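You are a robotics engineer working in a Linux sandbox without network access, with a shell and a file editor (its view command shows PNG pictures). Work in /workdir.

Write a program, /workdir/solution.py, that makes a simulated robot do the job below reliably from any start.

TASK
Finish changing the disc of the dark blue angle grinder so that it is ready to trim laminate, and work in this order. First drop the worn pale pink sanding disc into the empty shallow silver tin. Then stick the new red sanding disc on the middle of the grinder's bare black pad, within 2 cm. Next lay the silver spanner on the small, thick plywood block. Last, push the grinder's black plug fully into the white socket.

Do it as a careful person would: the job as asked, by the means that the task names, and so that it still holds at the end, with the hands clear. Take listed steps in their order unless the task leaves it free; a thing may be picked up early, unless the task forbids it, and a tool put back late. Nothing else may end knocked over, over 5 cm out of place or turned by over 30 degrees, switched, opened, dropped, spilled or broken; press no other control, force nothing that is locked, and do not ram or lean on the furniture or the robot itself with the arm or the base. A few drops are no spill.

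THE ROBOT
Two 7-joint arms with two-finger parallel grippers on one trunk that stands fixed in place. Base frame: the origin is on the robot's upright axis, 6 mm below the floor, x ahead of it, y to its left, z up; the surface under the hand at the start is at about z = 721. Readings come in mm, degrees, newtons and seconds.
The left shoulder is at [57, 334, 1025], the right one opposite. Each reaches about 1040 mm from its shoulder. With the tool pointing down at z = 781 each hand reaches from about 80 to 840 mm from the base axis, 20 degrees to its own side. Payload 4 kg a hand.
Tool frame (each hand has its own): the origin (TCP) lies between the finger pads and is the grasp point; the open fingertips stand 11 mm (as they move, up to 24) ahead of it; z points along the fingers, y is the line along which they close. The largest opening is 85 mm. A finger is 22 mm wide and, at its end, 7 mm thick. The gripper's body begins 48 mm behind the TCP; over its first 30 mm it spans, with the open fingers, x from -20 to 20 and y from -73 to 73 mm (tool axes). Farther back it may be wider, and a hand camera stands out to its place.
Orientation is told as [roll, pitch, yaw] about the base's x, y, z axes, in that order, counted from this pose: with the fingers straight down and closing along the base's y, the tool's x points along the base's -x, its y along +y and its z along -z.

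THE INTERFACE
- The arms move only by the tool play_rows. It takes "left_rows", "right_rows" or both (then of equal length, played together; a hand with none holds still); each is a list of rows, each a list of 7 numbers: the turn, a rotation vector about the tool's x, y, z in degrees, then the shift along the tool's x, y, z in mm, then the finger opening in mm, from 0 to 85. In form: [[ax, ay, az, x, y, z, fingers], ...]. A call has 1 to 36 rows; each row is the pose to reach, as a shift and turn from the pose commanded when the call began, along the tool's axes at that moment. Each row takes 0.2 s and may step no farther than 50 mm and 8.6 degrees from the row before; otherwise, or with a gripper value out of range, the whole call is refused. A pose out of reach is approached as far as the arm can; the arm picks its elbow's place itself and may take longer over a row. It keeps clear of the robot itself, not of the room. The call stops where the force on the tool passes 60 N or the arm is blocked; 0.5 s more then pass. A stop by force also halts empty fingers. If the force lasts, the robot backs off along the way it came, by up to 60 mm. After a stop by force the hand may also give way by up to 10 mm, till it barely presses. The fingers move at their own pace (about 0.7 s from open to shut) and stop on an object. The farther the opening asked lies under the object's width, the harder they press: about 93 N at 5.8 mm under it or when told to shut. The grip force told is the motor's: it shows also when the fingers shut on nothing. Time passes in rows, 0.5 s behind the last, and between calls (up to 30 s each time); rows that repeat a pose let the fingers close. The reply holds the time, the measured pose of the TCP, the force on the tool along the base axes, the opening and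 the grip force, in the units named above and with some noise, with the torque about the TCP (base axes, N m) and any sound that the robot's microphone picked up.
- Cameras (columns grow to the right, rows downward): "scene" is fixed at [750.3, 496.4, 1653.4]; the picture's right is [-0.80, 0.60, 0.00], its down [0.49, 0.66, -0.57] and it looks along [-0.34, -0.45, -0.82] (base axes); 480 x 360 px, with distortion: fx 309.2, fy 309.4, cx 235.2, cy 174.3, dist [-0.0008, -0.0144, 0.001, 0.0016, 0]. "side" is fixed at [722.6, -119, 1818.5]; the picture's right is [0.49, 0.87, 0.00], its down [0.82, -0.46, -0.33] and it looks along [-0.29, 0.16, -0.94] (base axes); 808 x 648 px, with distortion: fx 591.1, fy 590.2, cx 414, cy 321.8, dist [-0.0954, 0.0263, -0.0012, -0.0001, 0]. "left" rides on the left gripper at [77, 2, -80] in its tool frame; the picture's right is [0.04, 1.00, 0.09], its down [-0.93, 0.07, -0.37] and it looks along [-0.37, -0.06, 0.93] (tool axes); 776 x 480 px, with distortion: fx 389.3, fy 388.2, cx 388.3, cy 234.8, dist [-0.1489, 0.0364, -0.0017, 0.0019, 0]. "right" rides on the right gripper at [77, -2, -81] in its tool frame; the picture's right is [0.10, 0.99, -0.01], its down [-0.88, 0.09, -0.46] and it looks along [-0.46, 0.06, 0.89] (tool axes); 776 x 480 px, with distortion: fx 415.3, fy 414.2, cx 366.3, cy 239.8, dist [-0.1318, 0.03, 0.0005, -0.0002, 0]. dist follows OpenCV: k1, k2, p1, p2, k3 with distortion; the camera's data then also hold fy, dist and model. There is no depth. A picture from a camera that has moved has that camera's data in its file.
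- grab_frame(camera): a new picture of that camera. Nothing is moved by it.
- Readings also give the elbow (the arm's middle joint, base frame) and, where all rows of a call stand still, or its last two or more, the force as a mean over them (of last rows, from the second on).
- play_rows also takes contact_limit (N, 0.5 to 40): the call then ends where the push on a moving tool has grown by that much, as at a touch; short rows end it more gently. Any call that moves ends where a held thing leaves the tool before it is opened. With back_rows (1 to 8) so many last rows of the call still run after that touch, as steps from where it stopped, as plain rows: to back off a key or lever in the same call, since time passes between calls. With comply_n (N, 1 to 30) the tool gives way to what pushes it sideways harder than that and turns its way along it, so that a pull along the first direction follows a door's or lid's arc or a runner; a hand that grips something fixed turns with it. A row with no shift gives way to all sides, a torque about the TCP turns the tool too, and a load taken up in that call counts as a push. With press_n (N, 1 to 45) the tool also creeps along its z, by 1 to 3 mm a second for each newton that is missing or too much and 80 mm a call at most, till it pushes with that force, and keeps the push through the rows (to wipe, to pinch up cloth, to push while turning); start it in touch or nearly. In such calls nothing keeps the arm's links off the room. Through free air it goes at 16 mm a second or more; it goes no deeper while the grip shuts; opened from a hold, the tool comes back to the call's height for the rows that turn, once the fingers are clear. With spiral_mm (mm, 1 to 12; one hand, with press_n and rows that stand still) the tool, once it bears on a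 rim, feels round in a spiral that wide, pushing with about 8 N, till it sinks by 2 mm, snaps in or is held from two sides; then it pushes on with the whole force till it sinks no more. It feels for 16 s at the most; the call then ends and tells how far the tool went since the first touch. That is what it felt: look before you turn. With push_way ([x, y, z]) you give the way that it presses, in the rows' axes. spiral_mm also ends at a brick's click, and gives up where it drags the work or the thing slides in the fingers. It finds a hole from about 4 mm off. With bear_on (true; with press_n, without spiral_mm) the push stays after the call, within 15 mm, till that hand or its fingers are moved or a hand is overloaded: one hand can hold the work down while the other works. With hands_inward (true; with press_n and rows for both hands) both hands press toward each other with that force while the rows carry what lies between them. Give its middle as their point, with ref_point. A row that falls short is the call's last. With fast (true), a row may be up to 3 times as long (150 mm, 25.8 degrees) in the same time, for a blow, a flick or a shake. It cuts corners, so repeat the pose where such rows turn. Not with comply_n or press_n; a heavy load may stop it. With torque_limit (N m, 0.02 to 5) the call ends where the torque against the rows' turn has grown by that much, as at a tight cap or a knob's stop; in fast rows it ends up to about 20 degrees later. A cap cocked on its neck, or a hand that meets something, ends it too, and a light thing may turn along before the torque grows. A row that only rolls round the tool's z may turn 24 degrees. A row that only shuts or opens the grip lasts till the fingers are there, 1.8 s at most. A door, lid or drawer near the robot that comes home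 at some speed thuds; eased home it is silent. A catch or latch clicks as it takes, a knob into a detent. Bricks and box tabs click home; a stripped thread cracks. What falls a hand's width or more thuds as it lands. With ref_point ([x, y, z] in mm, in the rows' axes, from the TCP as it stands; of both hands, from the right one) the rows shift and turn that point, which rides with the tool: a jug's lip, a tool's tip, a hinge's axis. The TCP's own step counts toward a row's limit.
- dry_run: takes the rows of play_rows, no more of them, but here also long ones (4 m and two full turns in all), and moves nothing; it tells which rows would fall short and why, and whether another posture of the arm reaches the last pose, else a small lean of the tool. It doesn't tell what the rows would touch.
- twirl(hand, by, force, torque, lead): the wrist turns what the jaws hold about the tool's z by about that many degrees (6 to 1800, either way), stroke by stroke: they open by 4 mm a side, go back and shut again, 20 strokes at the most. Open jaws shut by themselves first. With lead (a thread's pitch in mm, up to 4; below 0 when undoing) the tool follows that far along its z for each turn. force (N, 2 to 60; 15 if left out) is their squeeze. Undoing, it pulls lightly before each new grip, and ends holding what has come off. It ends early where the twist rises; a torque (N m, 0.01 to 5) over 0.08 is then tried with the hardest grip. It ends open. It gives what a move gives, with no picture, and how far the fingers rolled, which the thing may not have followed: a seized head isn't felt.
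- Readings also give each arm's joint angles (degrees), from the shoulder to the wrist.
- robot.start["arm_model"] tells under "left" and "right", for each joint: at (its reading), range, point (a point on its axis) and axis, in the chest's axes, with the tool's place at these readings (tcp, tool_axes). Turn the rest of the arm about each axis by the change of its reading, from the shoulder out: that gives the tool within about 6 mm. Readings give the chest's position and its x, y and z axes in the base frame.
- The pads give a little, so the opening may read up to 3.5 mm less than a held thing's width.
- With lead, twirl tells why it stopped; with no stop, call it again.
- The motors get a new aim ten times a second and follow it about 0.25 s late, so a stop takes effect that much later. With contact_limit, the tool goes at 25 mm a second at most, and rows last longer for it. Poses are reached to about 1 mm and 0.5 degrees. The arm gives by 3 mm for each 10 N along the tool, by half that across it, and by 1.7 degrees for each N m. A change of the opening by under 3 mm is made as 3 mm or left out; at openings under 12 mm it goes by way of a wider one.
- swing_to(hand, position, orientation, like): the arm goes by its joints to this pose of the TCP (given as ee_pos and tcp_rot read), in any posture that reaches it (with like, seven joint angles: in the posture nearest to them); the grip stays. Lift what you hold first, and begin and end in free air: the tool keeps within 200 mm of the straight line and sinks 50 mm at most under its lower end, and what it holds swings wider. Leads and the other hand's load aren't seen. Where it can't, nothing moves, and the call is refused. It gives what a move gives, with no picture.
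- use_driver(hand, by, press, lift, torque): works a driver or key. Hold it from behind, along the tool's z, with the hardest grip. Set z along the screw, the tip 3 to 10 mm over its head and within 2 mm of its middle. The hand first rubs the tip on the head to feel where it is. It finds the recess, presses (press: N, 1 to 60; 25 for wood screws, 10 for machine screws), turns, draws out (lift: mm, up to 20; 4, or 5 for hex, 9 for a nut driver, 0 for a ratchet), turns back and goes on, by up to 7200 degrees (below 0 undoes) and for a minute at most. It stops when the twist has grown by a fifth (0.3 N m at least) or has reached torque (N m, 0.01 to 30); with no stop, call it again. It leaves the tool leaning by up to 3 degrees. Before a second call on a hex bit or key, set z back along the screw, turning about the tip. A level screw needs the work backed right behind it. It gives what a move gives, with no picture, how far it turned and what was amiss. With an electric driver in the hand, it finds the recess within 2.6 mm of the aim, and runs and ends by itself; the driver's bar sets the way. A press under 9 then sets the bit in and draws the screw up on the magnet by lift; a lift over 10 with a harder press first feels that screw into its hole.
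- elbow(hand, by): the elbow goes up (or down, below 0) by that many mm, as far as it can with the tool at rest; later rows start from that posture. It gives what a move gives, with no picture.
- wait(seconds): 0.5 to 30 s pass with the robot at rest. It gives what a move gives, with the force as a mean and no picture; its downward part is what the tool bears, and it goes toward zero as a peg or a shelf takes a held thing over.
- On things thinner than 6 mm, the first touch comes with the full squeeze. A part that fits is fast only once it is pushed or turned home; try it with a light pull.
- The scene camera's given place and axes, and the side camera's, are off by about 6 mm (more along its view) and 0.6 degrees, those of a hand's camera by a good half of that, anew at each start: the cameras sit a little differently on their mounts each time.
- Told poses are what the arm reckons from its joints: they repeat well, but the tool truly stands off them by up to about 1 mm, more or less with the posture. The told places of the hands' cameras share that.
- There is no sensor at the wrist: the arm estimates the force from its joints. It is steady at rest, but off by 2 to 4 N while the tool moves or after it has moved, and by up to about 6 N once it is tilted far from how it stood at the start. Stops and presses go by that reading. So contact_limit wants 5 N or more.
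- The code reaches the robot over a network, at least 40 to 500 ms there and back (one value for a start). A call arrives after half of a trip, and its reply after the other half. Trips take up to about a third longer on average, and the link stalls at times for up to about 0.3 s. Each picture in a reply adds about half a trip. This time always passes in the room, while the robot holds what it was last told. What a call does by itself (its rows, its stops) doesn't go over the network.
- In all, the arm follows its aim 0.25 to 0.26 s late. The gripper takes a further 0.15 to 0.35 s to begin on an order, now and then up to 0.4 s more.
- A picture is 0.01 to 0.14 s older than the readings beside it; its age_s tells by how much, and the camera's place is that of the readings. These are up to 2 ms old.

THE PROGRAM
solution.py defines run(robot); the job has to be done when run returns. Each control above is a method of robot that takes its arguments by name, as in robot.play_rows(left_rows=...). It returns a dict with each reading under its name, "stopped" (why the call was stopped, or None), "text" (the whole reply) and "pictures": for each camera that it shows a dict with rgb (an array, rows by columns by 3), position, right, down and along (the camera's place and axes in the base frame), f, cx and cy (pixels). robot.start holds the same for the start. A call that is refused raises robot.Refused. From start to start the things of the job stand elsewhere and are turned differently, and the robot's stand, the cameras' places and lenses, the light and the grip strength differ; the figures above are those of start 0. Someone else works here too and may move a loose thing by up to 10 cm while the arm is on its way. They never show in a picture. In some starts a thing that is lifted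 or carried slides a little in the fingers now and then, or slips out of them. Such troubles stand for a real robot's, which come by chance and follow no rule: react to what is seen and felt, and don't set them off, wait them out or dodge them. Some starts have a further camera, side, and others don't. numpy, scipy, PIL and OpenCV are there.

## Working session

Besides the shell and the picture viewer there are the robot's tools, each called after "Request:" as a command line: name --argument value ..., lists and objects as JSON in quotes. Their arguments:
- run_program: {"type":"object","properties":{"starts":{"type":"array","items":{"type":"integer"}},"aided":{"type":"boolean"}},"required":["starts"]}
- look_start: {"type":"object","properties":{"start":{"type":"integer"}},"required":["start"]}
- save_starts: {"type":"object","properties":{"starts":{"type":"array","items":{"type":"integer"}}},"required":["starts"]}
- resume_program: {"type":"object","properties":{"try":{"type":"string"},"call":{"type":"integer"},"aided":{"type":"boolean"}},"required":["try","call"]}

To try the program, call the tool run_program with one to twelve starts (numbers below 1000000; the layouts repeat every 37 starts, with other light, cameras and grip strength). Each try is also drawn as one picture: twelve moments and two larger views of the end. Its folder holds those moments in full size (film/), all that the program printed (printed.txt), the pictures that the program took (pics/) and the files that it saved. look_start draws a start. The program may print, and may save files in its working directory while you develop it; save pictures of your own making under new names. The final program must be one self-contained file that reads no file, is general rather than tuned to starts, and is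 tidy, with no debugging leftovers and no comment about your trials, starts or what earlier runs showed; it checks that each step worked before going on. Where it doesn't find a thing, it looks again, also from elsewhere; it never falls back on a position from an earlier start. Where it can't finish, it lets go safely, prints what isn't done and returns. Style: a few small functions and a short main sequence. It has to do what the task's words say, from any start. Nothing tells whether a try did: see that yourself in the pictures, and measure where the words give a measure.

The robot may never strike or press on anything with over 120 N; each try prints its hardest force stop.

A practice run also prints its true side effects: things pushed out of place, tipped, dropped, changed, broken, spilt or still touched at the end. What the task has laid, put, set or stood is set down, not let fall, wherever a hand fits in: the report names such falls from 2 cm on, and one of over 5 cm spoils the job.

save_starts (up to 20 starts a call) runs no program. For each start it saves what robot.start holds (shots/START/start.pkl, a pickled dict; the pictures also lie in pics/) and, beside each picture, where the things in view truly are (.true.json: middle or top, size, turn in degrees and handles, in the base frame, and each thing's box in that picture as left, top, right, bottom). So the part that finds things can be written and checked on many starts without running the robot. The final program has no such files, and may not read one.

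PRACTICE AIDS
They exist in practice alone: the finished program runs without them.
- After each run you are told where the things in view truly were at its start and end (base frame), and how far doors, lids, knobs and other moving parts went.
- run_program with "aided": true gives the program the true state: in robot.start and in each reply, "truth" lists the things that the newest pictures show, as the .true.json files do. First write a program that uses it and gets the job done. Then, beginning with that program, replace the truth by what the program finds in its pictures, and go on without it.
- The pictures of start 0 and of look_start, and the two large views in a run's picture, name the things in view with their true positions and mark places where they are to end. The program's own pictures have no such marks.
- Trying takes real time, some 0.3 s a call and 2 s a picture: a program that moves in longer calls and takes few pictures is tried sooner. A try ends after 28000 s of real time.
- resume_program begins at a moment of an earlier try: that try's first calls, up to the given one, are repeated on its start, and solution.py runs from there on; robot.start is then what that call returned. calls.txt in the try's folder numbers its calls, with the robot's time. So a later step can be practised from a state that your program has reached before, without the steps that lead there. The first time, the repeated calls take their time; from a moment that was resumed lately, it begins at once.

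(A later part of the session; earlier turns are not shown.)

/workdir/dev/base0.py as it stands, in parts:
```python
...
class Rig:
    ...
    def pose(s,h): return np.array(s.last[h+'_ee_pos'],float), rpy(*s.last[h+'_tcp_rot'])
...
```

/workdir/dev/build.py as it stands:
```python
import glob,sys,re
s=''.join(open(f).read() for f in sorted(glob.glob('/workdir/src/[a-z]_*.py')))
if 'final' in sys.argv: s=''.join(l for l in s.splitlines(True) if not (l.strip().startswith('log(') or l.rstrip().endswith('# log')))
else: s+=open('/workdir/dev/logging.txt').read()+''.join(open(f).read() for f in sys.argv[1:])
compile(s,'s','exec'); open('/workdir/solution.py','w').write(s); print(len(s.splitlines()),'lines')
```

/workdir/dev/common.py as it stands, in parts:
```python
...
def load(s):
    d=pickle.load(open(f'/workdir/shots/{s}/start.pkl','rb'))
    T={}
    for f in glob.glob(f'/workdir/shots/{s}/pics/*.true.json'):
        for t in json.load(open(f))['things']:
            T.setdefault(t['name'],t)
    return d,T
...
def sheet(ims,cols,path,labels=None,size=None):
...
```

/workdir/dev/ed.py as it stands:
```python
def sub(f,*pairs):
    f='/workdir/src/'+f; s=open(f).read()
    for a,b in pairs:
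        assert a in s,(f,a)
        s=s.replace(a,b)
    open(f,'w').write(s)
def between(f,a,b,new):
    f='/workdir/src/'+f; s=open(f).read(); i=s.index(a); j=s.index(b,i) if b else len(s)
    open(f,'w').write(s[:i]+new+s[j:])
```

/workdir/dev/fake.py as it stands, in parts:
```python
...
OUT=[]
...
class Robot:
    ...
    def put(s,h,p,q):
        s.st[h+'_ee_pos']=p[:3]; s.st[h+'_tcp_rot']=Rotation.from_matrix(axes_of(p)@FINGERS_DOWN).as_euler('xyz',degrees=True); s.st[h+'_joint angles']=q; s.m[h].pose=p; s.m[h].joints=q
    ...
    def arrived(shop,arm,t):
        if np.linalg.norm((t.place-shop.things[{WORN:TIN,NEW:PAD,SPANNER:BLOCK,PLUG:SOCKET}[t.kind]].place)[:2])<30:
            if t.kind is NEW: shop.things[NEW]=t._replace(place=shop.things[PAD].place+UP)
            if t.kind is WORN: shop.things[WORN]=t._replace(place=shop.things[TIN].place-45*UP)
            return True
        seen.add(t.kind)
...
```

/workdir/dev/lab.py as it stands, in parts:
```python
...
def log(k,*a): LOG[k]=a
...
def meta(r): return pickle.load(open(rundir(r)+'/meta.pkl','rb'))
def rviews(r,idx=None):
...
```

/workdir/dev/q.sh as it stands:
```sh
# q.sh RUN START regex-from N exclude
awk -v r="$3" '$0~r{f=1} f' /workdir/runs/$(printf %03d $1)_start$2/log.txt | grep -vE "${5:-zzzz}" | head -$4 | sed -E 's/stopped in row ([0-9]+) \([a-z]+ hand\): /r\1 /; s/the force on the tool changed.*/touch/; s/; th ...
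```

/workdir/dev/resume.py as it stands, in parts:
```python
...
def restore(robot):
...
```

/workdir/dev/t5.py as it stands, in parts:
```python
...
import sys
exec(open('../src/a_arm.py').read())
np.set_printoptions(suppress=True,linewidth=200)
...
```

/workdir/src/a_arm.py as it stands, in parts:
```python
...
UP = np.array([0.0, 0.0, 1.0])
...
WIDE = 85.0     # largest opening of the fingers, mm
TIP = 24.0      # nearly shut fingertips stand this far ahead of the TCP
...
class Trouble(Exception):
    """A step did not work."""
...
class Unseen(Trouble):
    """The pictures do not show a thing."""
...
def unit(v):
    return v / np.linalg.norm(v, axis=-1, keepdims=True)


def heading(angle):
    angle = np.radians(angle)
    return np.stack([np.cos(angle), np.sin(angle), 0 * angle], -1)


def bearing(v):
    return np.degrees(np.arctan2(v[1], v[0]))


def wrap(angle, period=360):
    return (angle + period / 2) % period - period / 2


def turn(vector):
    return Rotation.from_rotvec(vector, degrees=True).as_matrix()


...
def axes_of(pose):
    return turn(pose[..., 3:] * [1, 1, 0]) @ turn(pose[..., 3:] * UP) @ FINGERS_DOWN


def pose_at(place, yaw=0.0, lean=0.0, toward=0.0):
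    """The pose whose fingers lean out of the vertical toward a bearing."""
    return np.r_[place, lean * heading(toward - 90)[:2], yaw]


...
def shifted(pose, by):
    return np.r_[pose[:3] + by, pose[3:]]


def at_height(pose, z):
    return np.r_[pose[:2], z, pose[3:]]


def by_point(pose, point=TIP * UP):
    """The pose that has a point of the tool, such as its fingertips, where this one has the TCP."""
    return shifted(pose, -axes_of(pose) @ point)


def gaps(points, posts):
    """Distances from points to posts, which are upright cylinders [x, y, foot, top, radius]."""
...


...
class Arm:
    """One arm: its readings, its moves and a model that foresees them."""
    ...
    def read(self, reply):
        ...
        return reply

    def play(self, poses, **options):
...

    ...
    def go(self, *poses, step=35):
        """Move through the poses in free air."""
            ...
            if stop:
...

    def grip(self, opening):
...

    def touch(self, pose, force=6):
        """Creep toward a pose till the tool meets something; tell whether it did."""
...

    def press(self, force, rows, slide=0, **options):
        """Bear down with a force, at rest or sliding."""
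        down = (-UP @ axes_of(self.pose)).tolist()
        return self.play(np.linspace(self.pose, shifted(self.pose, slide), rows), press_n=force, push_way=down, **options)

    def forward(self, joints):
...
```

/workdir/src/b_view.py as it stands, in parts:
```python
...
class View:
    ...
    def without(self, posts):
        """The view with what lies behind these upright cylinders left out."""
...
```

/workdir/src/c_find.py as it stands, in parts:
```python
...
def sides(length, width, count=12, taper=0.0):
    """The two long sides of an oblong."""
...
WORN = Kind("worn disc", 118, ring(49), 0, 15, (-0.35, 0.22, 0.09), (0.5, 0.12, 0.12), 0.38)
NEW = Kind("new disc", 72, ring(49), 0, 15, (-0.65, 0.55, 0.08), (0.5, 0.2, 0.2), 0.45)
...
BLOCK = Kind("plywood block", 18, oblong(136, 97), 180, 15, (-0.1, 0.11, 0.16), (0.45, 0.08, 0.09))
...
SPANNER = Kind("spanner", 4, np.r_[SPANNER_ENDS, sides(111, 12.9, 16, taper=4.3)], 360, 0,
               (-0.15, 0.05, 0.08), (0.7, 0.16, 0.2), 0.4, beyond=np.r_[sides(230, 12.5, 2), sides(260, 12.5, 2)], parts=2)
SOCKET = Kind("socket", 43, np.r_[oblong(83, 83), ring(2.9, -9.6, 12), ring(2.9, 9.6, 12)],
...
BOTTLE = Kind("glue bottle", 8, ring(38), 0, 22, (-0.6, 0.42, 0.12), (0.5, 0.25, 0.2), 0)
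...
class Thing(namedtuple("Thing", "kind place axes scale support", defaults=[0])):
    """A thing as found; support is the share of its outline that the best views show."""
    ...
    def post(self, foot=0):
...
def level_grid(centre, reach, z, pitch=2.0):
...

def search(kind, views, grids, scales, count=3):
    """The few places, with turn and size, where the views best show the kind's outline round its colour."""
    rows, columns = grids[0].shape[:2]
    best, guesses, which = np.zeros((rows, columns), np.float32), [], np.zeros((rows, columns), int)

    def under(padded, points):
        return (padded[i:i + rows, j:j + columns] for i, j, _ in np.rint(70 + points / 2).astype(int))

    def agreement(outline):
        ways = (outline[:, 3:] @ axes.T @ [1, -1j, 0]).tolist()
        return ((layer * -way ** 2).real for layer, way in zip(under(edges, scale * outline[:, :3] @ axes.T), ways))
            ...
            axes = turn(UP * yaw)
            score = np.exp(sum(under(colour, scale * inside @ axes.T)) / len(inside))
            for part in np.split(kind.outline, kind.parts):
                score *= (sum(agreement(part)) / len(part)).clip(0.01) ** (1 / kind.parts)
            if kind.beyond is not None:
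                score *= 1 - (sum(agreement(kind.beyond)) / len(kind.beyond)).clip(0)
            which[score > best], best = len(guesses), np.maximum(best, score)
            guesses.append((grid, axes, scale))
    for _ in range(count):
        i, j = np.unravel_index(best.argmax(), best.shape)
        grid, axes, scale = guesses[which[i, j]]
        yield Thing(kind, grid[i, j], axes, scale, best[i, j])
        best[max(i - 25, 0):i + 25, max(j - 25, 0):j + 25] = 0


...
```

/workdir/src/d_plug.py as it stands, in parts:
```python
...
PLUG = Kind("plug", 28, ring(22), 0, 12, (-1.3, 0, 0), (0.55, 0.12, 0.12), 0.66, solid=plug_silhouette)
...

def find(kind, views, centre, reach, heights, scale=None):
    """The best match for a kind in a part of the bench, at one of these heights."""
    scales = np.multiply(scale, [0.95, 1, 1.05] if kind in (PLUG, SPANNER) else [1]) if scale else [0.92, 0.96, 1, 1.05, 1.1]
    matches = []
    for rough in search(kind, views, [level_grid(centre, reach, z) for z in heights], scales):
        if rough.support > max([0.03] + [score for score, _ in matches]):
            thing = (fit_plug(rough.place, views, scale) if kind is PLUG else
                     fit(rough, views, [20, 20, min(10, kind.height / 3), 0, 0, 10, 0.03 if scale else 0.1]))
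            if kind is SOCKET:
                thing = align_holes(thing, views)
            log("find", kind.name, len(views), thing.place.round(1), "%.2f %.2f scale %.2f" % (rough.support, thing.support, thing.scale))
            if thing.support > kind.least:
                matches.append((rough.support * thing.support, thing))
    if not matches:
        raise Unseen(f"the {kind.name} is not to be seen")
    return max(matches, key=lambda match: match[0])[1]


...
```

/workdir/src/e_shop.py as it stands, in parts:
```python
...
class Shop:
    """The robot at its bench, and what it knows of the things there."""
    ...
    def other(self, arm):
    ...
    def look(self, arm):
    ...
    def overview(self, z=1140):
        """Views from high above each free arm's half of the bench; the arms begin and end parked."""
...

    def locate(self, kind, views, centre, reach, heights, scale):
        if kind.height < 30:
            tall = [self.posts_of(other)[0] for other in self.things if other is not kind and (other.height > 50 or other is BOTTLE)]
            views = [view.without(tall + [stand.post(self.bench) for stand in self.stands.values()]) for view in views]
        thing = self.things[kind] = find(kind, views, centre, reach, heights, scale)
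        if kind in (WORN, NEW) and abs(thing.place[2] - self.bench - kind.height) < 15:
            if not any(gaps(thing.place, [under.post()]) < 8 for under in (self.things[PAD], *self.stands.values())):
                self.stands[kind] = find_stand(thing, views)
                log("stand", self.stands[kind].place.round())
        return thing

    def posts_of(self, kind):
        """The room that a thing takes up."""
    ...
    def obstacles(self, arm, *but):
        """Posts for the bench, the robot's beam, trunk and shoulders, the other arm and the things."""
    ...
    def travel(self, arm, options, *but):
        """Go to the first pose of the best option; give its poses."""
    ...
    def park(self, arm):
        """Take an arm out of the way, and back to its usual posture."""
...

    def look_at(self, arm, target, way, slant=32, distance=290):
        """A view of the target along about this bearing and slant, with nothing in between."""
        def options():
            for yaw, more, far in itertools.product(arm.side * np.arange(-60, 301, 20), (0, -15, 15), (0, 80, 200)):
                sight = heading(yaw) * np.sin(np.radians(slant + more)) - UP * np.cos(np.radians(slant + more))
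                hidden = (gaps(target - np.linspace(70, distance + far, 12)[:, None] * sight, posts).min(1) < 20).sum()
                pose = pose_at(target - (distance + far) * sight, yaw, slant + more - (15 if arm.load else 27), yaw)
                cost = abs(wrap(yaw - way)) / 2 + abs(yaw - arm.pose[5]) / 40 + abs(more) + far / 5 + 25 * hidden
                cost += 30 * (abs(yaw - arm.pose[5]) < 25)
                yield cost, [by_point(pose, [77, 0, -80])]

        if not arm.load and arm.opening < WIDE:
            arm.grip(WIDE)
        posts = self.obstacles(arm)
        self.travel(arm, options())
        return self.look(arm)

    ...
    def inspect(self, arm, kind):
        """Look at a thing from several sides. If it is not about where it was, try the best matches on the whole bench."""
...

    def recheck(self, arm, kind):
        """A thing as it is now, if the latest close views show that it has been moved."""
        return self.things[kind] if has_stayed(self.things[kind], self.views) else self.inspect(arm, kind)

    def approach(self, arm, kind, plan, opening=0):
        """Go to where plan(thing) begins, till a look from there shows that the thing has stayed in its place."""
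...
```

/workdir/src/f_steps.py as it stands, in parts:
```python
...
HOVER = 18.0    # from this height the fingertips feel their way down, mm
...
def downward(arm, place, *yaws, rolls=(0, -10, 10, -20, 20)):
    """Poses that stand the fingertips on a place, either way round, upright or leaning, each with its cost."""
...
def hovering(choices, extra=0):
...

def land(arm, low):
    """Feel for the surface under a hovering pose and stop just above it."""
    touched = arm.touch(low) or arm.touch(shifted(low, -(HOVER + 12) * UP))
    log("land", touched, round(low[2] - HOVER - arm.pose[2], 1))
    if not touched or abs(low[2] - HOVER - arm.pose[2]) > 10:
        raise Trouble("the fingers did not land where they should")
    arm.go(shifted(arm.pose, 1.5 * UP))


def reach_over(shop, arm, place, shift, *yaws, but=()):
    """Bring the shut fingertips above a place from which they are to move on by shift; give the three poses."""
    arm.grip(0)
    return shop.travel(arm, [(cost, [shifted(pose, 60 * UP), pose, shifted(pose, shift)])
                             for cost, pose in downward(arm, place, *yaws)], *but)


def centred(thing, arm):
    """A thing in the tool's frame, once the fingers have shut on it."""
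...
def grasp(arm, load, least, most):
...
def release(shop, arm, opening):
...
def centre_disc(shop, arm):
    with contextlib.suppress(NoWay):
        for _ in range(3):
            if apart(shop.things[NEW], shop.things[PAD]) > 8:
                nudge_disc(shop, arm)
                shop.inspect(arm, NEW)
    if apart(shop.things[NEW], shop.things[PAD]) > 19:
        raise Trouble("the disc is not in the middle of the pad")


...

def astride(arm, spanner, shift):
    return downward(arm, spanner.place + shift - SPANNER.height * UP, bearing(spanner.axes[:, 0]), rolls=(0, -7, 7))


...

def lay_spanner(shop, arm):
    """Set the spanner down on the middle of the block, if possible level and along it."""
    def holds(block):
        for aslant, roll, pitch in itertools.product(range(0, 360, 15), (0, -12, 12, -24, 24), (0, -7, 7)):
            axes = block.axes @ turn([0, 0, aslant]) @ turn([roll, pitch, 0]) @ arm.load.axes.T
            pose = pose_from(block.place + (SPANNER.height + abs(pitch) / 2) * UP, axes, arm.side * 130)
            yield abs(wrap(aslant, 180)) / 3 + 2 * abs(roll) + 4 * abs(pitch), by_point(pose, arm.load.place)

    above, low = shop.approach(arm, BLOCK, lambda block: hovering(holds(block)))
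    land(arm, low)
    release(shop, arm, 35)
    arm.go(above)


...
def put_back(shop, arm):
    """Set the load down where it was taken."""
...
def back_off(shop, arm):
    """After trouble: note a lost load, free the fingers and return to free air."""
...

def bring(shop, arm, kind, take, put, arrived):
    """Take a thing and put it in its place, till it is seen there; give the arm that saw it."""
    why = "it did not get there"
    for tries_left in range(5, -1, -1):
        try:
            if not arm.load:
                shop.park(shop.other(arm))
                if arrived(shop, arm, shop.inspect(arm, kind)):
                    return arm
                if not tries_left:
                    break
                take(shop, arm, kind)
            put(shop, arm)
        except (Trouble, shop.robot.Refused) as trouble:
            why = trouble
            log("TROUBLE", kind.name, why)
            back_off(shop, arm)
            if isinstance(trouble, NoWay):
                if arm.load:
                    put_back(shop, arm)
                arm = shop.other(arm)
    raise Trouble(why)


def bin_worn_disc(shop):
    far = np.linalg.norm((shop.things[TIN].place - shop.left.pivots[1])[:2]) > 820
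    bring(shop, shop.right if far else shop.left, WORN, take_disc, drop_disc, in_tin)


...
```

```bash
cd /workdir && ls runs/034_start89 runs/029_start75; cat dev/resume.py; cd dev; python3 -c "
from lab import *
for r in ('34_92','34_95','34_75'):
    S=meta(r); t=S[38]['truth']; print(t['spanner'], S[38]['bench'], t['plywood block']['foot_top_z'])
print(list(t))
"; grep -n -A3 -E "^ *(141|142)\b" ../runs/034_start92/calls.txt | cut -c1-300 | head
```

```text
runs/029_start75:
calls.txt
film
film.png
log.txt
meta.pkl
pics
printed.txt
solution.py

runs/034_start89:
calls.txt
film
film.png
log.txt
meta.pkl
pics
printed.txt
solution.py
# resume.py RUN_START PIC body.txt : builds a solution.py with restore(robot) giving the Shop as at that picture
from lab import *
import subprocess
r,i,body=sys.argv[1],int(sys.argv[2]),sys.argv[3]
S=meta(r); p=S[i]
L=lambda x:x.tolist() if hasattr(x,'tolist') else [L(a) for a in x] if isinstance(x,(tuple,list)) else x
err={q['hand']:L(q['err']) for q in S if q['bench']}
T=p['truth']; stands=p.get('stands') or {k:(top(T[n]),np.eye(3),T[n]['size'][0]/98,0) for k,n in(('worn disc','wood stain tin'),('new disc','small wax polish tin')) if n in T}
open('/tmp/res.txt','w').write(f'''

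def restore(robot):
    K={{k.name:k for k in globals().values() if isinstance(k,Kind)}}
    mk=lambda n,t: Thing(K[n],np.array(t[0]),np.array(t[1]),t[2],t[3])
    shop=Shop(robot); shop.bench={float(p['bench'])}
    shop.things={{K[n]:mk(n,t) for n,t in {({n:L(t) for n,t in p['things'].items()})}.items()}}
    shop.stands={{K[n]:mk(n,t) for n,t in {({n:L(t) for n,t in stands.items()})}.items()}}
    shop.scale=shop.things[PAD].scale
    for a in shop.arms:
        a.camera_error=np.array({err}.get(a.hand,[0]*6)); st={({h:L(v) for h,v in p['arms'].items()})}[a.hand]
        a.pose[5]=st[0][5]+wrap(a.pose[5]-st[0][5]); a.opening=min(85,a.width)
        if st[2]: a.load=mk(st[3],st[2]); a.taken_at=np.array(st[5]); a.opening=0
    return shop
'''+open(body).read())
subprocess.run(['python3','build.py','/tmp/res.txt'])
{'name': 'spanner', 'centre': [727.0, -16.0, 771.0], 'size': [168.0, 29.0, 9.0], 'yaw': -178.0, 'tilt': 1, 'foot_top_z': [766.0, 777.0], 'handles': [[726.0, -15.0, 771.0]]} 766.5 [768.0, 785.0]
{'name': 'spanner', 'centre': [745.0, 100.0, 705.0], 'size': [154.0, 27.0, 8.0], 'yaw': 167.0, 'tilt': 1, 'foot_top_z': [700.0, 710.0], 'handles': [[745.0, 100.0, 705.0]]} 700.0 [701.0, 717.0]
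{'name': 'spanner', 'centre': [680.0, 30.0, 714.0], 'size': [171.0, 29.0, 9.0], 'yaw': 13.0, 'tilt': 1, 'foot_top_z': [708.0, 719.0], 'handles': [[680.0, 30.0, 714.0]]} 707.5 [710.0, 728.0]
['used sanding disc', 'shallow tin', 'new coarse disc', 'grinder pad face', 'spanner', 'plywood block', 'grinder plug', 'socket', 'glue spreader', 'grinder cord', 'angle grinder', 'grinder pad', 'cut-off glue bottle', 'grinder switch', 'small wax polish tin', 'wood stain tin', 'claw hammer', 'amber screw tub', 'laminate chip', 'white drawer front', 'flat file']
141:141 321.9 s play_rows
142:142 323.6 s play_rows
143-143 325.8 s play_rows
144-144 328.3 s play_rows
145-145 330.0 s play_rows
```

```bash
cd /workdir/dev && cat > /tmp/body.txt <<'E'
def show(tag,arm,r):
    t=[q for q in arm.robot.grab_frame(camera='left').get('truth') or [] if q['name']=='spanner']
    print(tag,arm.pose[:3].round(1),'w',arm.width,'g',r['left_grasp_force'],'F',r['left_ft_force'],t and (t[0]['centre'],t[0]['yaw'],t[0]['tilt']))
def run(robot):
    shop=restore(robot); arm=shop.left
    show('start',arm,robot.start)
    for o in (17,13,0):
        arm.opening=o; show(o,arm,arm.play([arm.pose]*3))
    arm.go(shifted(arm.pose,40*UP),step=15); show('up',arm,arm.play([arm.pose]*3))
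E
python3 resume.py 34_92 41 /tmp/body.txt
```

```text
1260 lines
```

Request:
resume_program --try "034_start92" --call 141 --aided true

```text
start 92: the program ran to its end; ended at 330 s after 10 calls; force stops 0; side effects: none; picture: runs/035_start92/film.png
truly, at the start (base frame, mm): used sanding disc middle [569.0, -130.0, 890.0], turned 88.0 degrees; shallow tin middle [802.0, -154.0, 794.0], turned -94.0 degrees; new coarse disc middle [567.0, 71.0, 843.0], turned 88.0 degrees; grinder pad face top [766.0, 369.0, 871.0], turned 88.0 degrees; spanner middle [727.0, -16.0, 771.0], turned -178.0 degrees; plywood block middle [561.0, 206.0, 776.0], turned -35.0 degrees; grinder plug middle [550.0, -222.0, 790.0], turned 111.0 degrees; socket middle [412.0, -440.0, 801.0], turned 88.0 degrees; wood stain tin middle [592.0, -126.0, 828.0], turned 88.0 degrees; grinder cord middle [444.0, 280.0, 776.0]; small wax polish tin middle [567.0, 71.0, 805.0], turned 88.0 degrees; glue spreader middle [765.0, 250.0, 1064.0], turned 157.0 degrees; claw hammer middle [592.0, -447.0, 782.0], turned 95.0 degrees; cut-off glue bottle middle [765.0, 250.0, 916.0], turned 132.0 degrees; grinder switch middle [665.0, 337.0, 798.0], slid to 0.0 (shut 0.0, open 11.0); angle grinder middle [642.0, 373.0, 805.0], turned -2.0 degrees
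truly, at the end (base frame, mm): 
truly, parts that move: grinder switch slides from 0 (shut) to 11 (open) mm: 0 at the start, 0 to 0 on the way, 0 at the end; grinder pad turns from 0 (shut) to 360 (open) degrees: 0 at the start, 0 to 0 on the way, 0 at the end
start [723.7 -16.7 793.7] w 22.3 g 0.1 F [-0.1, -0.1, 0.7] []
17 [723.8 -16.8 794.2] w 17.3 g 0.2 F [0.2, -0.4, 1.4] []
13 [723.9 -17.1 794.2] w 13.7 g 0.1 F [1.5, -0.8, 2.3] []
0 [724.8 -15.9 796.5] w 0.0 g 52.4 F [1.3, 0.9, 5.3] []
up [724.3 -15.5 834.5] w 0.0 g 52.9 F [0.4, 0.1, -0.1] []
```

```bash
cd /workdir/dev && python3 - <<'E'
from common import *
fs=[f for f in sorted(glob.glob('/workdir/runs/035_start92/pics/*left.png')) if not os.path.basename(f).startswith('000')]
print(fs)
sheet([cv2.imread(f)[60:400,230:570,::-1] for f in fs],5,'/tmp/a.png',[str(i) for i in range(len(fs))],(310,310))
E
```

```text
['/workdir/runs/035_start92/pics/172_left.png', '/workdir/runs/035_start92/pics/174_left.png', '/workdir/runs/035_start92/pics/176_left.png', '/workdir/runs/035_start92/pics/178_left.png', '/workdir/runs/035_start92/pics/181_left.png']
```

View /tmp/a.png

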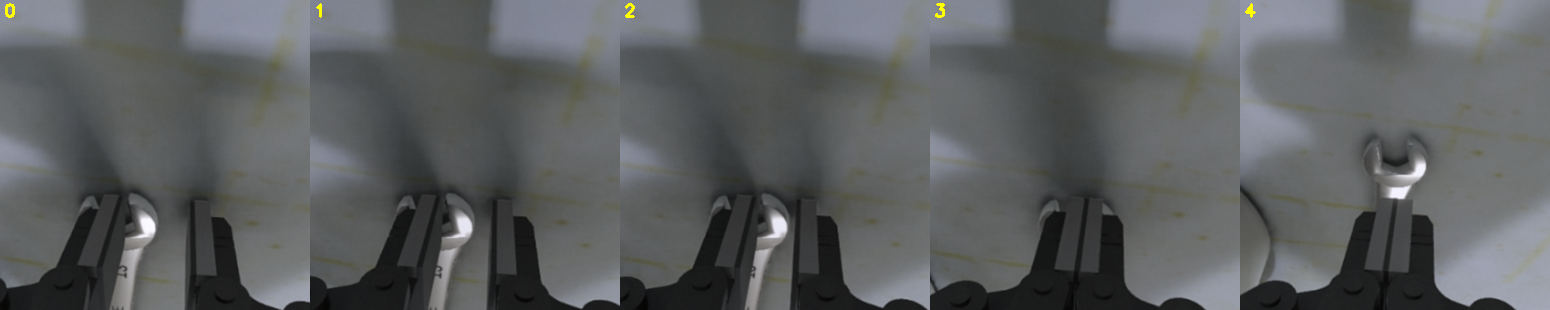

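```bash
cd /workdir/dev && cat > t_sp2.py <<'E'
from lab import *
import re
for run in sorted(glob.glob('/workdir/runs/034_*')+glob.glob('/workdir/runs/029_*')):
    r=os.path.basename(run).replace('start','').lstrip('0')
    ps=sorted({int(m) for m in re.findall(r' p(\d+) find spanner 3 ',open(run+'/log.txt').read())})[:2]
    out=[]
    for p in ps:
        V=rviews(r,range(p-3,p)); M=V[-1].pic; sc=M['things']['grinder pad'][2]; known=M['things']['spanner'][0]
        K={k.name:k for k in globals().values() if isinstance(k,Kind)}
        shop=Shop.__new__(Shop); shop.bench=M['bench']; shop.scale=sc
        shop.things={K[n]:Thing(K[n],*t) for n,t in M['things'].items()}; shop.stands={K[n]:Thing(K[n],*t) for n,t in M['stands'].items()}
        H=shop.bench+sc*np.array([4,21]); SPANNER.least=0
        t=shop.locate(SPANNER,V,known,(130,130),H,sc)
        W=[v.without([[*(t.place+s*t.axes[:,0])[:2],shop.bench,t.place[2]+5,24] for s in range(-80,81,20)]) for v in V]
        try: f=shop.locate(SPANNER,W,known,(130,130),H,sc); fs='%.2f@%s'%(f.support,f.place[:2].round())
        except Unseen: fs='-'
        out.append('%.2f / %s'%(t.support,fs))
    print(r,' | '.join(out),flush=True)
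E
python3 t_sp2.py
```

```text
29_40 0.63 / 0.19@[860. 187.] | 0.55 / 0.13@[738.  31.]
29_74 0.53 / 0.16@[660. 212.] | 0.70 / 0.22@[420. 307.]
29_75 0.46 / 0.12@[731. 133.] | 0.52 / 0.21@[707. 132.]
29_76 0.51 / 0.12@[770. 137.] | 0.73 / 0.23@[537. 204.]
29_78 0.54 / 0.10@[570.  37.] | 0.66 / 0.21@[474. 141.]
29_80 0.36 / 0.12@[589. -32.] | 0.42 / 0.15@[588. -35.]
29_81 0.64 / 0.14@[721. 129.] | 0.54 / 0.23@[495. 182.]
29_82 0.54 / 0.20@[807. 231.] | 0.63 / 0.20@[607. 314.]
29_84 0.46 / 0.18@[609. 162.] | 0.59 / 0.19@[423. 180.]
29_86 0.58 / 0.05@[731. -26.] | 0.65 / 0.06@[763. 156.]
29_87 0.37 / 0.08@[701. 212.] | 0.45 / 0.09@[701. 212.]
29_88 0.49 / 0.13@[781. 189.] | 0.51 / 0.13@[770. 190.]
34_75 0.45 / 0.13@[731. 133.] | 0.44 / 0.24@[494. 153.]
34_76 0.63 / 0.18@[776. 134.] | 0.55 / 0.24@[552. 202.]
34_77 0.66 / 0.08@[723.  31.] | 0.51 / 0.18@[858. 166.]
34_89 0.52 / 0.08@[622. -26.] | 0.59 / 0.22@[458. 290.]
34_90 0.65 / 0.11@[790. -78.] | 0.54 / 0.25@[460. 158.]
34_91 0.57 / 0.14@[713. -40.] | 0.71 / 0.21@[362. 208.]
34_92 0.65 / 0.20@[613.  29.] | 0.35 / 0.12@[665. -49.]
34_93 0.55 / 0.17@[811. 121.] | 0.50 / 0.16@[454. 236.]
34_94 0.51 / 0.13@[576.  52.] | 0.45 / 0.21@[589. 241.]
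34_95 0.57 / 0.17@[702. 201.] | 0.54 / 0.15@[698. 194.]
34_98 0.33 / 0.09@[797.  72.] | 0.54 / 0.14@[765. 155.]
34_99 0.55 / 0.11@[659. -20.] | 0.64 / 0.26@[551.  77.]
```

```bash
cd /workdir/dev && cp -r ../src ../src_034 && python3 - <<'E'
from ed import *
import inspect,ed; print(inspect.getsource(ed))
E
cat fake.py; cat ff.sh
```

```text
def sub(f,*pairs):
    f='/workdir/src/'+f; s=open(f).read()
    for a,b in pairs:
        assert a in s,(f,a)
        s=s.replace(a,b)
    open(f,'w').write(s)
def between(f,a,b,new):
    f='/workdir/src/'+f; s=open(f).read(); i=s.index(a); j=s.index(b,i) if b else len(s)
    open(f,'w').write(s[:i]+new+s[j:])

# reachability of the planned moves on all layouts, with a kinematic stand-in for the robot
exec(open('/workdir/dev/lab.py').read())
VERB='-v' in sys.argv
OUT=[]
def log(*a):
    if a[0] in('choose','TROUBLE'):
        import inspect as I
        names=[f.function for f in I.stack()[1:7]]
        who=[n for n in names if n not in('choose','travel','approach')][0]
        OUT.append((who,a))
        if VERB: print('  ',who,*a)
class Robot:
    class Refused(Exception): pass
    def __init__(s,d): s.start=d; s.st=dict(d); s.m={h:Arm(s,h) for h in('left','right')}; s.rows=0; s.calls=0; s.w=1.2
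    def put(s,h,p,q):
        s.st[h+'_ee_pos']=p[:3]; s.st[h+'_tcp_rot']=Rotation.from_matrix(axes_of(p)@FINGERS_DOWN).as_euler('xyz',degrees=True); s.st[h+'_joint angles']=q; s.m[h].pose=p; s.m[h].joints=q
    def play_rows(s,**k):
        h='left' if 'left_rows' in k else 'right'; rows=np.array(k[h+'_rows']); m=s.m[h]; A=axes_of(m.pose); p0=p=m.pose; q=m.joints[None]; assert len(rows)<=36,len(rows)
        last=np.zeros(7); far=-(A@rows[-1,3:6])[2]; hit='contact_limit' in k and (abs(far-30)<.1 or abs(far-10)<.1)
        if 'spiral_mm' in k: p0=shifted(p0,-25*UP)
        for r in rows:
            assert np.linalg.norm(r[3:6]-last[3:6])<50 and np.linalg.norm(turn_of(turn(last[:3]).T@turn(r[:3])))<8.6; last=r
            p=pose_from(p0[:3]+A@r[3:6],A@turn(r[:3]),p[5]); q,_,miss=m.follow(q,p[None])
            if hit and np.linalg.norm(r[3:6])>(17 if far>20 else 1): break
        s.rows+=len(rows); s.calls+=1
        s.put(h,p,q[0]); s.st[h+'_width']=rows[-1,6] or s.w; s.st['heard']='snap'; s.st['stopped']='touch' if hit else None
        return dict(s.st)
    def swing_to(s,hand,position,orientation,like):
        m=s.m[hand]; q=np.array([like],float); pl,ax,_,_=m.forward(q)
        for p in np.linspace(pose_from(pl[0],ax[0],0),m.pose,20): q,_,_=m.follow(q,p[None])
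        OUT.append(('swing',('TROUBLE',str(m.joints[:3].round())))); s.put(hand,m.pose,q[0]); return dict(s.st)
def explain(arm,route,posts):
    q,last=arm.joints[None],arm.pose
    for leg,goal in enumerate(route):
        G=[];M=[];Q=[]
        for p in np.linspace(last,goal,14)[1:]:
            q,pts,miss=arm.follow(q,p[None]); c,rad=arm.balls(p[None],pts,0<leg<=TRANSIT); g=(gaps(c,posts)-rad[:,None])[0]; G.append((round(float(g.min())),*map(int,np.unravel_index(g.argmin(),g.shape)))); M.append(miss[0]); Q.append(q[0])
        print('      leg',leg,goal.round(),'gap,ball,post',min(G),np.round(posts[min(G)[2]]),'miss %.0f'%max(M),q[0].round(),'minq2 %.0f'%np.min(Q,0)[1])
        last=goal
choose0=Arm.choose; press0=Arm.press
def choose(arm,options,posts,bench):
    options=list(options)
    try: return choose0(arm,options,posts,bench)
    except Trouble:
        if '-k' in sys.argv: sys.argv.remove('-k')
        elif '-x' in sys.argv:
            print(len(options),"options",{tuple(by_point(p[-1],-TIP*UP)[:2].round().tolist()) for c,p in options})
            G=np.array([p for c,p in options]); D=np.array([[*t,*p] for p in G for t in arm.transits(p[0],[0],[0],[540],[[0,1]])]); H=np.array([c for c,p in options])+arm.rate(D,posts,TRANSIT).reshape(len(G),-1).min(1); print('hopes',np.sort(H)[:8].round())
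            g,p=arm.debug; m=np.minimum(g.min(1),p).reshape(len(G),-1).max(1)
            R=np.array([[*t,*p] for p in G[np.argsort(-m)[:8]] for t in arm.transits(p[0],(bench+100,bench+180,bench+270,1130))]); arm.rate(R,posts); g,p=arm.debug
            for i in {np.minimum(g.min(1),p).argmax()}: print('   route',g[i].min(),p[i]); explain(arm,R[i],posts)
            sys.exit()
        raise
Arm.choose=choose
def tilt_of(s):
    f=f'/workdir/data/{s}.plug'
    return pickle.load(open(f,'rb')) if os.path.exists(f) else None
for s in [int(a) for a in sys.argv[1:] if a.isdigit()] or range(37):
    d,T=load(s); OUT.clear(); t0=time.time()
    if os.path.exists(f'/workdir/data/{s}.pkl'): T={**pickle.load(open(f'/workdir/data/{s}.pkl','rb'))[11]['truth'],**T}
    d0=dict(d); d0.update({k:v for k,v in load(0)[0].items() if k.startswith(('left','right','arm_model','chest'))})
    r=Robot(d0); shop=Shop(r); shop.bench=T['plywood block']['foot_top_z'][0]; shop.scale=sc=T['grinder pad face']['size'][0]/100
    def th(k,n,scale=None,dz=0): t=T[n]; return Thing(k,top(t)+dz*UP,turn(UP*t['yaw']),scale or t['size'][0]/np.ptp(k.outline[:,0]))
    for k,n in((PAD,'grinder pad face'),(WORN,'used sanding disc'),(NEW,'new coarse disc'),(TIN,'shallow tin'),(TUB,'amber screw tub'),(BOTTLE,'cut-off glue bottle'),(BLOCK,'plywood block'),(SOCKET,'socket')):
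        if n in T: shop.things[k]=th(k,n)
    shop.things[SPANNER]=th(SPANNER,'spanner',dz=-5); p=th(PLUG,'grinder plug',sc); pp=tilt_of(s)
    shop.things[PLUG]=p._replace(place=np.r_[p.place[:2],shop.bench+30*sc]) if pp is None else p._replace(place=pp[0],axes=pp[1])
    shop.things[GRINDER]=Thing(GRINDER,shop.things[PAD].place-130*heading(T['socket']['yaw']-90),np.eye(3),1)
    if 'wood stain tin' not in T: t=T['used sanding disc']; T['wood stain tin']=dict(t,centre=t['centre']+20*sc*heading(T['socket']['yaw']-80),size=np.multiply(t['size'],1.085))
    if 'small wax polish tin' not in T: t=T['new coarse disc']; T['small wax polish tin']=dict(t,size=np.multiply(t['size'],.72))
    shop.stands={WORN:th(WORN,'wood stain tin'),NEW:th(NEW,'small wax polish tin')}
    for a in sys.argv:
        if a.startswith('-m'):
            rng=np.random.default_rng([s,int(a[2:])]); k=(SPANNER,TIN,BLOCK)[int(a[2:])%3]; t=shop.things[k]
            P=[q for o in shop.things if o not in(k,PAD) for q in shop.posts_of(o)]+[x.post() for x in shop.stands.values()]
            while True:
                n=t._replace(place=t.place+rng.uniform(60,100)*heading(rng.uniform(0,360)))
                if gaps(n.outline()[0]*[1,1,0]+(shop.bench+3)*UP,P).min()>8 and n.place[0]>shop.things[SOCKET].place[0]-20: break
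            shop.things[k]=n; print(k.name,n.place[:2].round(),end=' ')
    if '-42' in sys.argv: shop.things[SPANNER]=shop.things[SPANNER]._replace(place=shop.things[SPANNER].place+[85,21,0])
    for a in shop.arms: a.go(pose_at([450,a.side*450,1140],a.side*30),pose_at([400,a.side*500,1140],a.side*30))
    STEPS[0]=('s',lambda s:0); shop.views=[]; shop.look=lambda arm:1; has_stayed=lambda *a:True
    def loc(kind,*a):
        r.w={SPANNER:14,PLUG:34*sc}.get(kind,1.2); return shop.things[kind]
    shop.locate=loc; seen=set()
    def press(arm,f,n,slide=0,**k):
        if np.any(slide): shop.things[SPANNER]=shop.things[SPANNER]._replace(place=shop.things[SPANNER].place+slide); OUT.append(('drag',('T',str(slide.round()))))
        return press0(arm,f,n,slide,**k)
    Arm.press=press
    def arrived(shop,arm,t):
        if np.linalg.norm((t.place-shop.things[{WORN:TIN,NEW:PAD,SPANNER:BLOCK,PLUG:SOCKET}[t.kind]].place)[:2])<30:
            if t.kind is NEW: shop.things[NEW]=t._replace(place=shop.things[PAD].place+UP)
            if t.kind is WORN: shop.things[WORN]=t._replace(place=shop.things[TIN].place-45*UP)
            return True
        seen.add(t.kind)
    in_tin=on_pad=on_block=in_socket=arrived
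    if '-s' in sys.argv:
        STEPS[1]=STEPS[2]=STEPS[4]=STEPS[0]; shop.things[WORN]=shop.things[WORN]._replace(place=shop.things[TIN].place-45*UP); shop.things[NEW]=shop.things[NEW]._replace(place=shop.things[PAD].place+UP)
    Shop0=Shop; Shop=lambda r:shop; run(r); Shop=Shop0
    print(s,'rows',r.rows,'calls',r.calls,'%.0fs'%(time.time()-t0),'look max',max(int(a[3][5:]) for w,a in OUT if w=='look_at'),'|','|'.join(w[:7]+' '+(a[3][5:]+' '+a[4].replace('gap ','g').replace('play ','p') if a[0]=='choose' else '!'+a[1]) for w,a in OUT if w not in('look_at','park','swing') and (a[0]!='choose' or int(a[3][5:])>65)),flush=True)
export OMP_NUM_THREADS=1 OPENBLAS_NUM_THREADS=1
(python3 fake.py $(seq 0 17) > /tmp/f1 2>&1 &  python3 fake.py $(seq 18 36) > /tmp/f2 2>&1; wait); cat /tmp/f1 /tmp/f2 | cut -c1-200
```

```bash
cd /workdir/dev && python3 - <<'E'
from ed import *
sub('c_find.py',('(0.7, 0.16, 0.2), 0.4, beyond','(0.7, 0.16, 0.2), 0.28, beyond'))
sub('c_find.py',('''def search(kind, views, grids, scales, count=3):
    """The few places, with turn and size, where the views best show the kind's outline round its colour."""
''','''def search(kind, views, centre, reach, heights, size):
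    """The three places, with turn and scale, where the views best show the kind's outline round its colour."""
    scales = np.multiply(size, [0.95, 1, 1.05] if kind.inset < 13 else [1]) if size else [0.92, 0.96, 1, 1.05, 1.1]
    grids = [level_grid(centre, reach, z) for z in heights]
'''),('for _ in range(count):\n        i, j','for _ in range(3):\n        i, j'))
sub('c_find.py',('if kind.inset < 13 else','if kind in (PLUG, SPANNER) else'))
sub('d_plug.py',('''    scales = np.multiply(scale, [0.95, 1, 1.05] if kind in (PLUG, SPANNER) else [1]) if scale else [0.92, 0.96, 1, 1.05, 1.1]
''',''),('search(kind, views, [level_grid(centre, reach, z) for z in heights], scales)','search(kind, views, centre, reach, heights, scale)'),
('heights, scale=None):','heights, scale):'))
between('e_shop.py','    def locate(','        if kind in (WORN, NEW) and abs','''    def unhidden(self, kind, views):
        """The views without the parts where tall things would hide this kind."""
        tall = [self.posts_of(other)[0] for other in self.things if other is not kind and (other.height > 50 or other is BOTTLE)]
        tall += [stand.post(self.bench) for stand in self.stands.values()]
        return [view.without(tall) for view in views] if kind.height < 30 else views

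    def locate(self, kind, views, centre, reach, heights, scale):
        thing = self.things[kind] = find(kind, self.unhidden(kind, views), centre, reach, heights, scale)
''')
between('e_shop.py','    def look_at(','    def recheck','''    def look_at(self, arm, target, way, earlier):
        """A view of the target along about this bearing, unlike the earlier views and with nothing in between."""
        def options():
            for yaw, slant, (far, swing) in itertools.product(arm.side * np.arange(-60, 301, 20), (32, 17, 47),
                                                              [(290, 0), (370, 0), (490, 0), (290, -45), (290, 45)]):
                sight = axes_of(pose_at(target, 0, slant, yaw + swing))[:, 2]
                hidden = (gaps(target - np.linspace(70, far, 12)[:, None] * sight, posts).min(1) < 20).sum()
                alike = sum(max(0, 0.5 - np.linalg.norm(sight - unit(target - view.place))) for view in earlier)
                cost = abs(wrap(yaw + swing - way)) / 2 + abs(yaw - arm.pose[5]) / 40 + abs(slant - 32) + abs(swing) / 2
                pose = pose_at(target - far * sight, yaw, slant - 27 - abs(swing) / 5 + 12 * bool(arm.load), yaw)
                yield cost + (far - 290) / 5 + 25 * hidden + 250 * alike, [by_point(pose, [77, 0, -80])]

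        if not arm.load and arm.opening < WIDE:
            arm.grip(WIDE)
        posts = self.obstacles(arm)
        self.travel(arm, options())
        return self.look(arm)

    def look_round(self, arm, target, turns):
        self.views, ways = [], bearing(target - arm.pivots[1]) + arm.side * np.array(turns)
        for way in sorted(ways, reverse=bool(arm.pose[5] > ways.mean())):
            self.views.append(self.look_at(arm, target, way, self.views))

    def whereabouts(self, arm, kind, heights, scale):
        """Where a thing may be: in its last place, else at the best matches around that or on the whole bench."""
        last = self.things[kind].place
        yield last
        self.park(arm)
        views = self.unhidden(kind, self.overview())
        for area in ((last, (200, 200)), self.AREA):
            yield from (match.place for match in search(kind, views, *area, heights, scale) if match.support > 0.05)

    def inspect(self, arm, kind):
        """Find a thing anew, in close views from several sides."""
        levels = {WORN: range(2, 140, 9), NEW: range(2, 140, 9), SPANNER: (4, 21), PLUG: (18, 30, 42, 58)}
        heights = self.bench + self.scale * np.array(levels.get(kind, [kind.height]))
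        scale = self.scale if kind is SPANNER else self.things[kind].scale
        for place in self.whereabouts(arm, kind, heights, scale):
            with contextlib.suppress(Unseen):
                for _ in range(3):
                    self.look_round(arm, place, (0, 90, 180, 270) if kind is PLUG else (0, 70, 140))
                    thing = self.locate(kind, self.views, place, (130, 130), heights, scale)
                    if np.linalg.norm((thing.place - place)[:2]) < 50:
                        return thing
                    place = thing.place
        raise Unseen(f"the {kind.name} is not to be found")

''')
between('f_steps.py','def land(','def reach_over','''def land(arm, low):
    """Feel for the surface under a hovering pose."""
    touched = arm.touch(low) or arm.touch(shifted(low, -(HOVER + 12) * UP))
    log("land", touched, round(low[2] - HOVER - arm.pose[2], 1))
    if not touched or abs(low[2] - HOVER - arm.pose[2]) > 10:
        raise Trouble("the fingers did not land where they should")


''')
sub('f_steps.py',('''    land(arm, low)
    arm.press(35, 10)''','''    land(arm, low)
    arm.go(shifted(arm.pose, 1.5 * UP))
    arm.press(35, 10)'''))
between('f_steps.py','def astride(','def lay_spanner','''def room(shop, arm, points):
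    """How far points beside the spanner are from all that stands higher than it."""
    return gaps(points, [post for post in shop.obstacles(arm) if post[3] > shop.things[SPANNER].place[2] + 3]).min(-1)


def push_spanner(shop, arm):
    """Push the spanner nearer and into the open, at its middle, near an end or endways; tell whether there was a way."""
    spanner, spots, pushes = shop.things[SPANNER], np.linspace(-75, 75, 7), []
    line = spanner.place + np.outer(spots, spanner.axes[:, 0])
    for (lever, aslant), far in itertools.product([(0, 0), (0, 180), *itertools.product((0, -55, 55), (90, -90))], (45, 80)):
        way = bearing(spanner.axes[:, 0]) + aslant
        start = spanner.place + spanner.scale * (lever * spanner.axes[:, 0] - (29 if aslant % 180 else 104) * heading(way))
        moved = line + np.outer((3000 + lever * spots) / (3000 + lever ** 2), far * heading(way))
        before, after = room(shop, arm, [line, moved])
        if room(shop, arm, start) > 16 and (after > np.minimum(before - 5, 15)).all():
            pushes.append((np.linalg.norm(moved[3] - arm.pivots[1]) / 3 - min(after[3], 55), way, far, start.tolist()))
    for _, way, far, start in sorted(pushes):
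        with contextlib.suppress(NoWay):
            shift = (far + 10) * heading(way)
            above, low, _ = reach_over(shop, arm, start + (HOVER - SPANNER.height) * UP, shift, way, way + 90)
            log("push", np.round(start), shift.round())
            land(arm, low)
            arm.go(shifted(arm.pose, 1.5 * UP))
            arm.touch(shifted(arm.pose, shift), 8)
            arm.go(at_height(arm.pose, above[2]))
            return True
    return False


def take_spanner(shop, arm, kind):
    """Feel for the bench with the fingers astride the shank, then shut them."""
    def plan(spanner):
        for along in (0, -25, 25, -45, 45):
            spot = spanner.place + along * spanner.axes[:, 0] - SPANNER.height * UP
            if room(shop, arm, spot) > 28:
                yield from hovering(downward(arm, spot, bearing(spanner.axes[:, 0]), rolls=(0, -3, 3)), abs(along))

    above, low = shop.approach(arm, kind, plan, 32)
    land(arm, low)
    grasp(arm, centred(shop.things[kind], arm), 2, 24)
    arm.go(above, step=15)


''')
sub('f_steps.py',('''            yield abs(wrap(aslant, 180)) / 3 + 2 * abs(roll) + 4 * abs(pitch), by_point(pose, arm.load.place)
''','''            cost = abs(wrap(aslant, 180)) / 3 + 2 * abs(roll) + 4 * abs(pitch) + abs(pose[5] - arm.pose[5]) / 15
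            yield cost, by_point(pose, arm.load.place)
'''),('''    land(arm, low)
    release(shop, arm, 35)''','''    land(arm, low)
    arm.go(shifted(arm.pose, 1.5 * UP))
    release(shop, arm, 35)'''))
between('f_steps.py','def bring(','def bin_worn_disc','''def recover(shop, arm, kind, trouble):
    """Get ready for another try; give the arm that is to make it."""
    back_off(shop, arm)
    if not isinstance(trouble, NoWay):
        return arm
    if arm.load:
        put_back(shop, arm)
    return arm if kind is SPANNER and push_spanner(shop, arm) else shop.other(arm)


def bring(shop, arm, kind, take, put, arrived):
    """Take a thing and put it in its place, till it is seen there; give the arm that saw it."""
    why = None
    for tries_left in range(8, -1, -1):
        try:
            if why:
                arm, why = recover(shop, arm, kind, why), None
            if not arm.load:
                shop.park(shop.other(arm))
                if arrived(shop, arm, shop.inspect(arm, kind)):
                    return arm
                if not tries_left:
                    break
                take(shop, arm, kind)
            put(shop, arm)
        except (Trouble, shop.robot.Refused) as trouble:
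            why = trouble
            log("TROUBLE", kind.name, why)
    back_off(shop, arm)
    raise Trouble(why or f"the {kind.name} did not get there")


''')
s=open('fake.py').read()
i=s.index("    def press(arm,f,n"); j=s.index("    def arrived")
s=s[:i]+'''    def touch(arm,pose,force=6):
        v=(pose-arm.pose)[:3]; t=shop.things[SPANNER]
        if force==8:
            rr=(by_point(arm.pose,-TIP*UP)[:3]-t.place)@t.axes[:,0]*t.axes[:,0]; v=v-10*unit(v); w=np.cross(rr,v)/(3000+rr@rr)
            shop.things[SPANNER]=t._replace(place=t.place+v-np.cross(w,rr),axes=turn(np.degrees(np.arctan(w))*UP)@t.axes); OUT.append(('push',('T',str(v[:2].round())+' w%.0f'%np.degrees(w[2]))))
        return touch0(arm,pose,force)
    Arm.touch=touch
'''+s[j:]
s=s.replace('press0=Arm.press','touch0=Arm.touch').replace('shop.look=lambda arm:1;','shop.look=lambda arm:Thing(0,by_point(arm.pose,[-77,0,80])[:3],0,0);')
s=s.replace("n=t._replace(place=t.place+rng.uniform(60,100)*heading(rng.uniform(0,360)))","n=t._replace(place=t.place+rng.uniform(60,100)*heading(rng.uniform(0,360)))\n                if int(a[2:])>=30: n=t._replace(place=t.place+((shop.things[BLOCK].place-t.place)*rng.uniform(0,1)+rng.uniform(0,70)*heading(rng.uniform(0,360)))*[1,1,0],axes=turn(UP*rng.uniform(0,360)))").replace(".min()>8 and n.place",".min()>(1 if int(a[2:])>=30 else 8) and n.place")
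open('fake.py','w').write(s)
sub('a_arm.py',('''    def press(self, force, rows, slide=0, **options):
        """Bear down with a force, at rest or sliding."""
        down = (-UP @ axes_of(self.pose)).tolist()
        return self.play(np.linspace(self.pose, shifted(self.pose, slide), rows), press_n=force, push_way=down, **options)
''','''    def press(self, force, rows, **options):
        return self.play([self.pose] * rows, press_n=force, push_way=(-UP @ axes_of(self.pose)).tolist(), **options)
'''))
E
cat > fs.sh <<'E'
export OMP_NUM_THREADS=1 OPENBLAS_NUM_THREADS=1
(python3 fake.py -s "$@" $(seq 0 17) > /tmp/f1 2>&1 &  python3 fake.py -s "$@" $(seq 18 36) > /tmp/f2 2>&1; wait); cat /tmp/f1 /tmp/f2 | grep -E '!|Not|Error|File' | sed -E 's/ arm has no free way there//g; s/bring !the /!/g; s/rows [0-9]+ calls [0-9]+ //; s/bring !there is no hold for the fingers/!hold/g; s/ +/ /g; s/\.//g' | cut -c1-220
E
sh fs.sh; echo; sh fs.sh -m0
```

```text
3 14s look max 196 | bring !spanner|reach_o 135 g10 (5) p11|push ![-45 5] w-0|bring !spanner|push ![-80 8] w-42|take_sp 121 g3 (6) p23|lay_spa 79 g3 (6) p22
Not done: spanner onto the block, s (the left)
24 51s look max 55 | take_sp 179 g-2 (14) p19|bring !spanner|bring !spanner|bring !spanner|bring !spanner|bring !spanner|bring !spanner|bring !spanner|bring !spanner|bring !spanner
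30 10s look max 162 | bring !spanner|reach_o 69 g20 (0) p24|push ![-30 34] w-23|take_sp 98 g9 (6) p25
35 9s look max 48 | bring !spanner|push ![-79 15] w-42|lay_spa 69 g2 (6) p23

spanner [824 134] 3 28s look max 183 | bring !spanner|reach_o 138 g11 (5) p11|push ![-45 5] w-23|bring !spanner|reach_o 124 g13 (7) p34|push ![-21 -40] w0|bring !spanner|reach_o 207 g-2 (13) p11|push ![-40 21] w-23|take_
spanner [744 204] 5 16s look max 114 | bring !spanner|reach_o 90 g11 (13) p9|push ![ -7 -44] w-23|bring !spanner|reach_o 138 g-1 (11) p32|push ![23 38] w23|bring !spanner|reach_o 96 g17 (11) p28|push ![-79 13] w0|take_sp
spanner [662 187] 10 15s look max 48 | bring !spanner|reach_o 112 g3 (12) p19|push ![-63 -49] w0|take_sp 99 g0 (13) p45
spanner [768 62] 12 9s look max 60 | bring !spanner|push ![-76 25] w-0|lay_spa 71 g7 (6) p20
spanner [788 111] 13 12s look max 61 | bring !spanner|reach_o 69 g13 (13) p33|push ![-79 15] w0|lay_spa 144 g1 (6) p27
spanner [ 701 -103] 30 8s look max 51 | bring !spanner|push ![-30 34] w0
spanner [797 -27] 35 16s look max 248 | bring !spanner|reach_o 90 g18 (13) p24|push ![-79 15] w0|bring !spanner|reach_o 75 g13 (13) p38|push ![-44 9] w0|take_sp 88 g4 (6) p19|lay_spa 144 g-1 (5) p24
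```

```bash
cd /workdir/dev && export OMP_NUM_THREADS=1 && python3 fake.py -s 24 -v -x 2>&1 | cut -c1-200 | tail -20
```

```text
   look_at choose left [668.  25. 974.   2.  -5.  20.] cost 39 gap 12 (14) play 21
   look_at choose left [659. -38. 962.  -3.  -2. 120.] cost 51 gap 33 (14) play 9
   look_at choose left [747. -11. 978.  -0. -19. 180.] cost 55 gap 71 (14) play 12
   take_spanner choose left [743.  31. 914.  -9.  -9. 300.] cost 179 gap -2 (14) play 19
360 options {(395.0, 242.0), (387.0, 213.0), (427.0, 203.0), (387.0, 231.0), (419.0, 199.0), (405.0, 246.0), (434.0, 227.0), (390.0, 236.0), (425.0, 242.0), (428.0, 238.0), (420.0, 200.0), (421.0, 199
hopes [ 9. 11. 13. 16. 16. 17. 21. 21.]
   route -17.769283294677734 24.659633688030137
      leg 0 [743.  31. 914.  -9.  -9. 300.] gap,ball,post (9, 15, 14) [ 622.  193. 1060. 1110.   79.] miss 0 [  16.   64.  -27.   29.   20.   78. -148.] minq2 64
      leg 1 [500.  31. 914.   0.   0.   9.] gap,ball,post (-9, 21, 5) [ 518. -128.  796.  921.   57.] miss 0 [  1.  60. -78.  78.  58.  86.  96.] minq2 55
      leg 2 [500. 219. 935.   0.   0.   9.] gap,ball,post (-3, 16, 14) [ 622.  193. 1060. 1110.   79.] miss 0 [-28.  56. -87.  93.  56.  86. 108.] minq2 56
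      leg 3 [428. 219. 935.  18. -16.   9.] gap,ball,post (7, 16, 14) [ 622.  193. 1060. 1110.   79.] miss 0 [-15.  42. -81. 115.  64.  83.  81.] minq2 42
      leg 4 [428. 219. 935.  18. -16.   9.] gap,ball,post (79, 22, 20) [353. 211. 796. 814.  23.] miss 0 [-15.  42. -81. 115.  64.  83.  81.] minq2 42
      leg 5 [428. 219. 863.  18. -16.   9.] gap,ball,post (25, 8, 18) [400. 194. 796. 814.  23.] miss 0 [-10.  49. -73. 120.  73.  78.  71.] minq2 43
```

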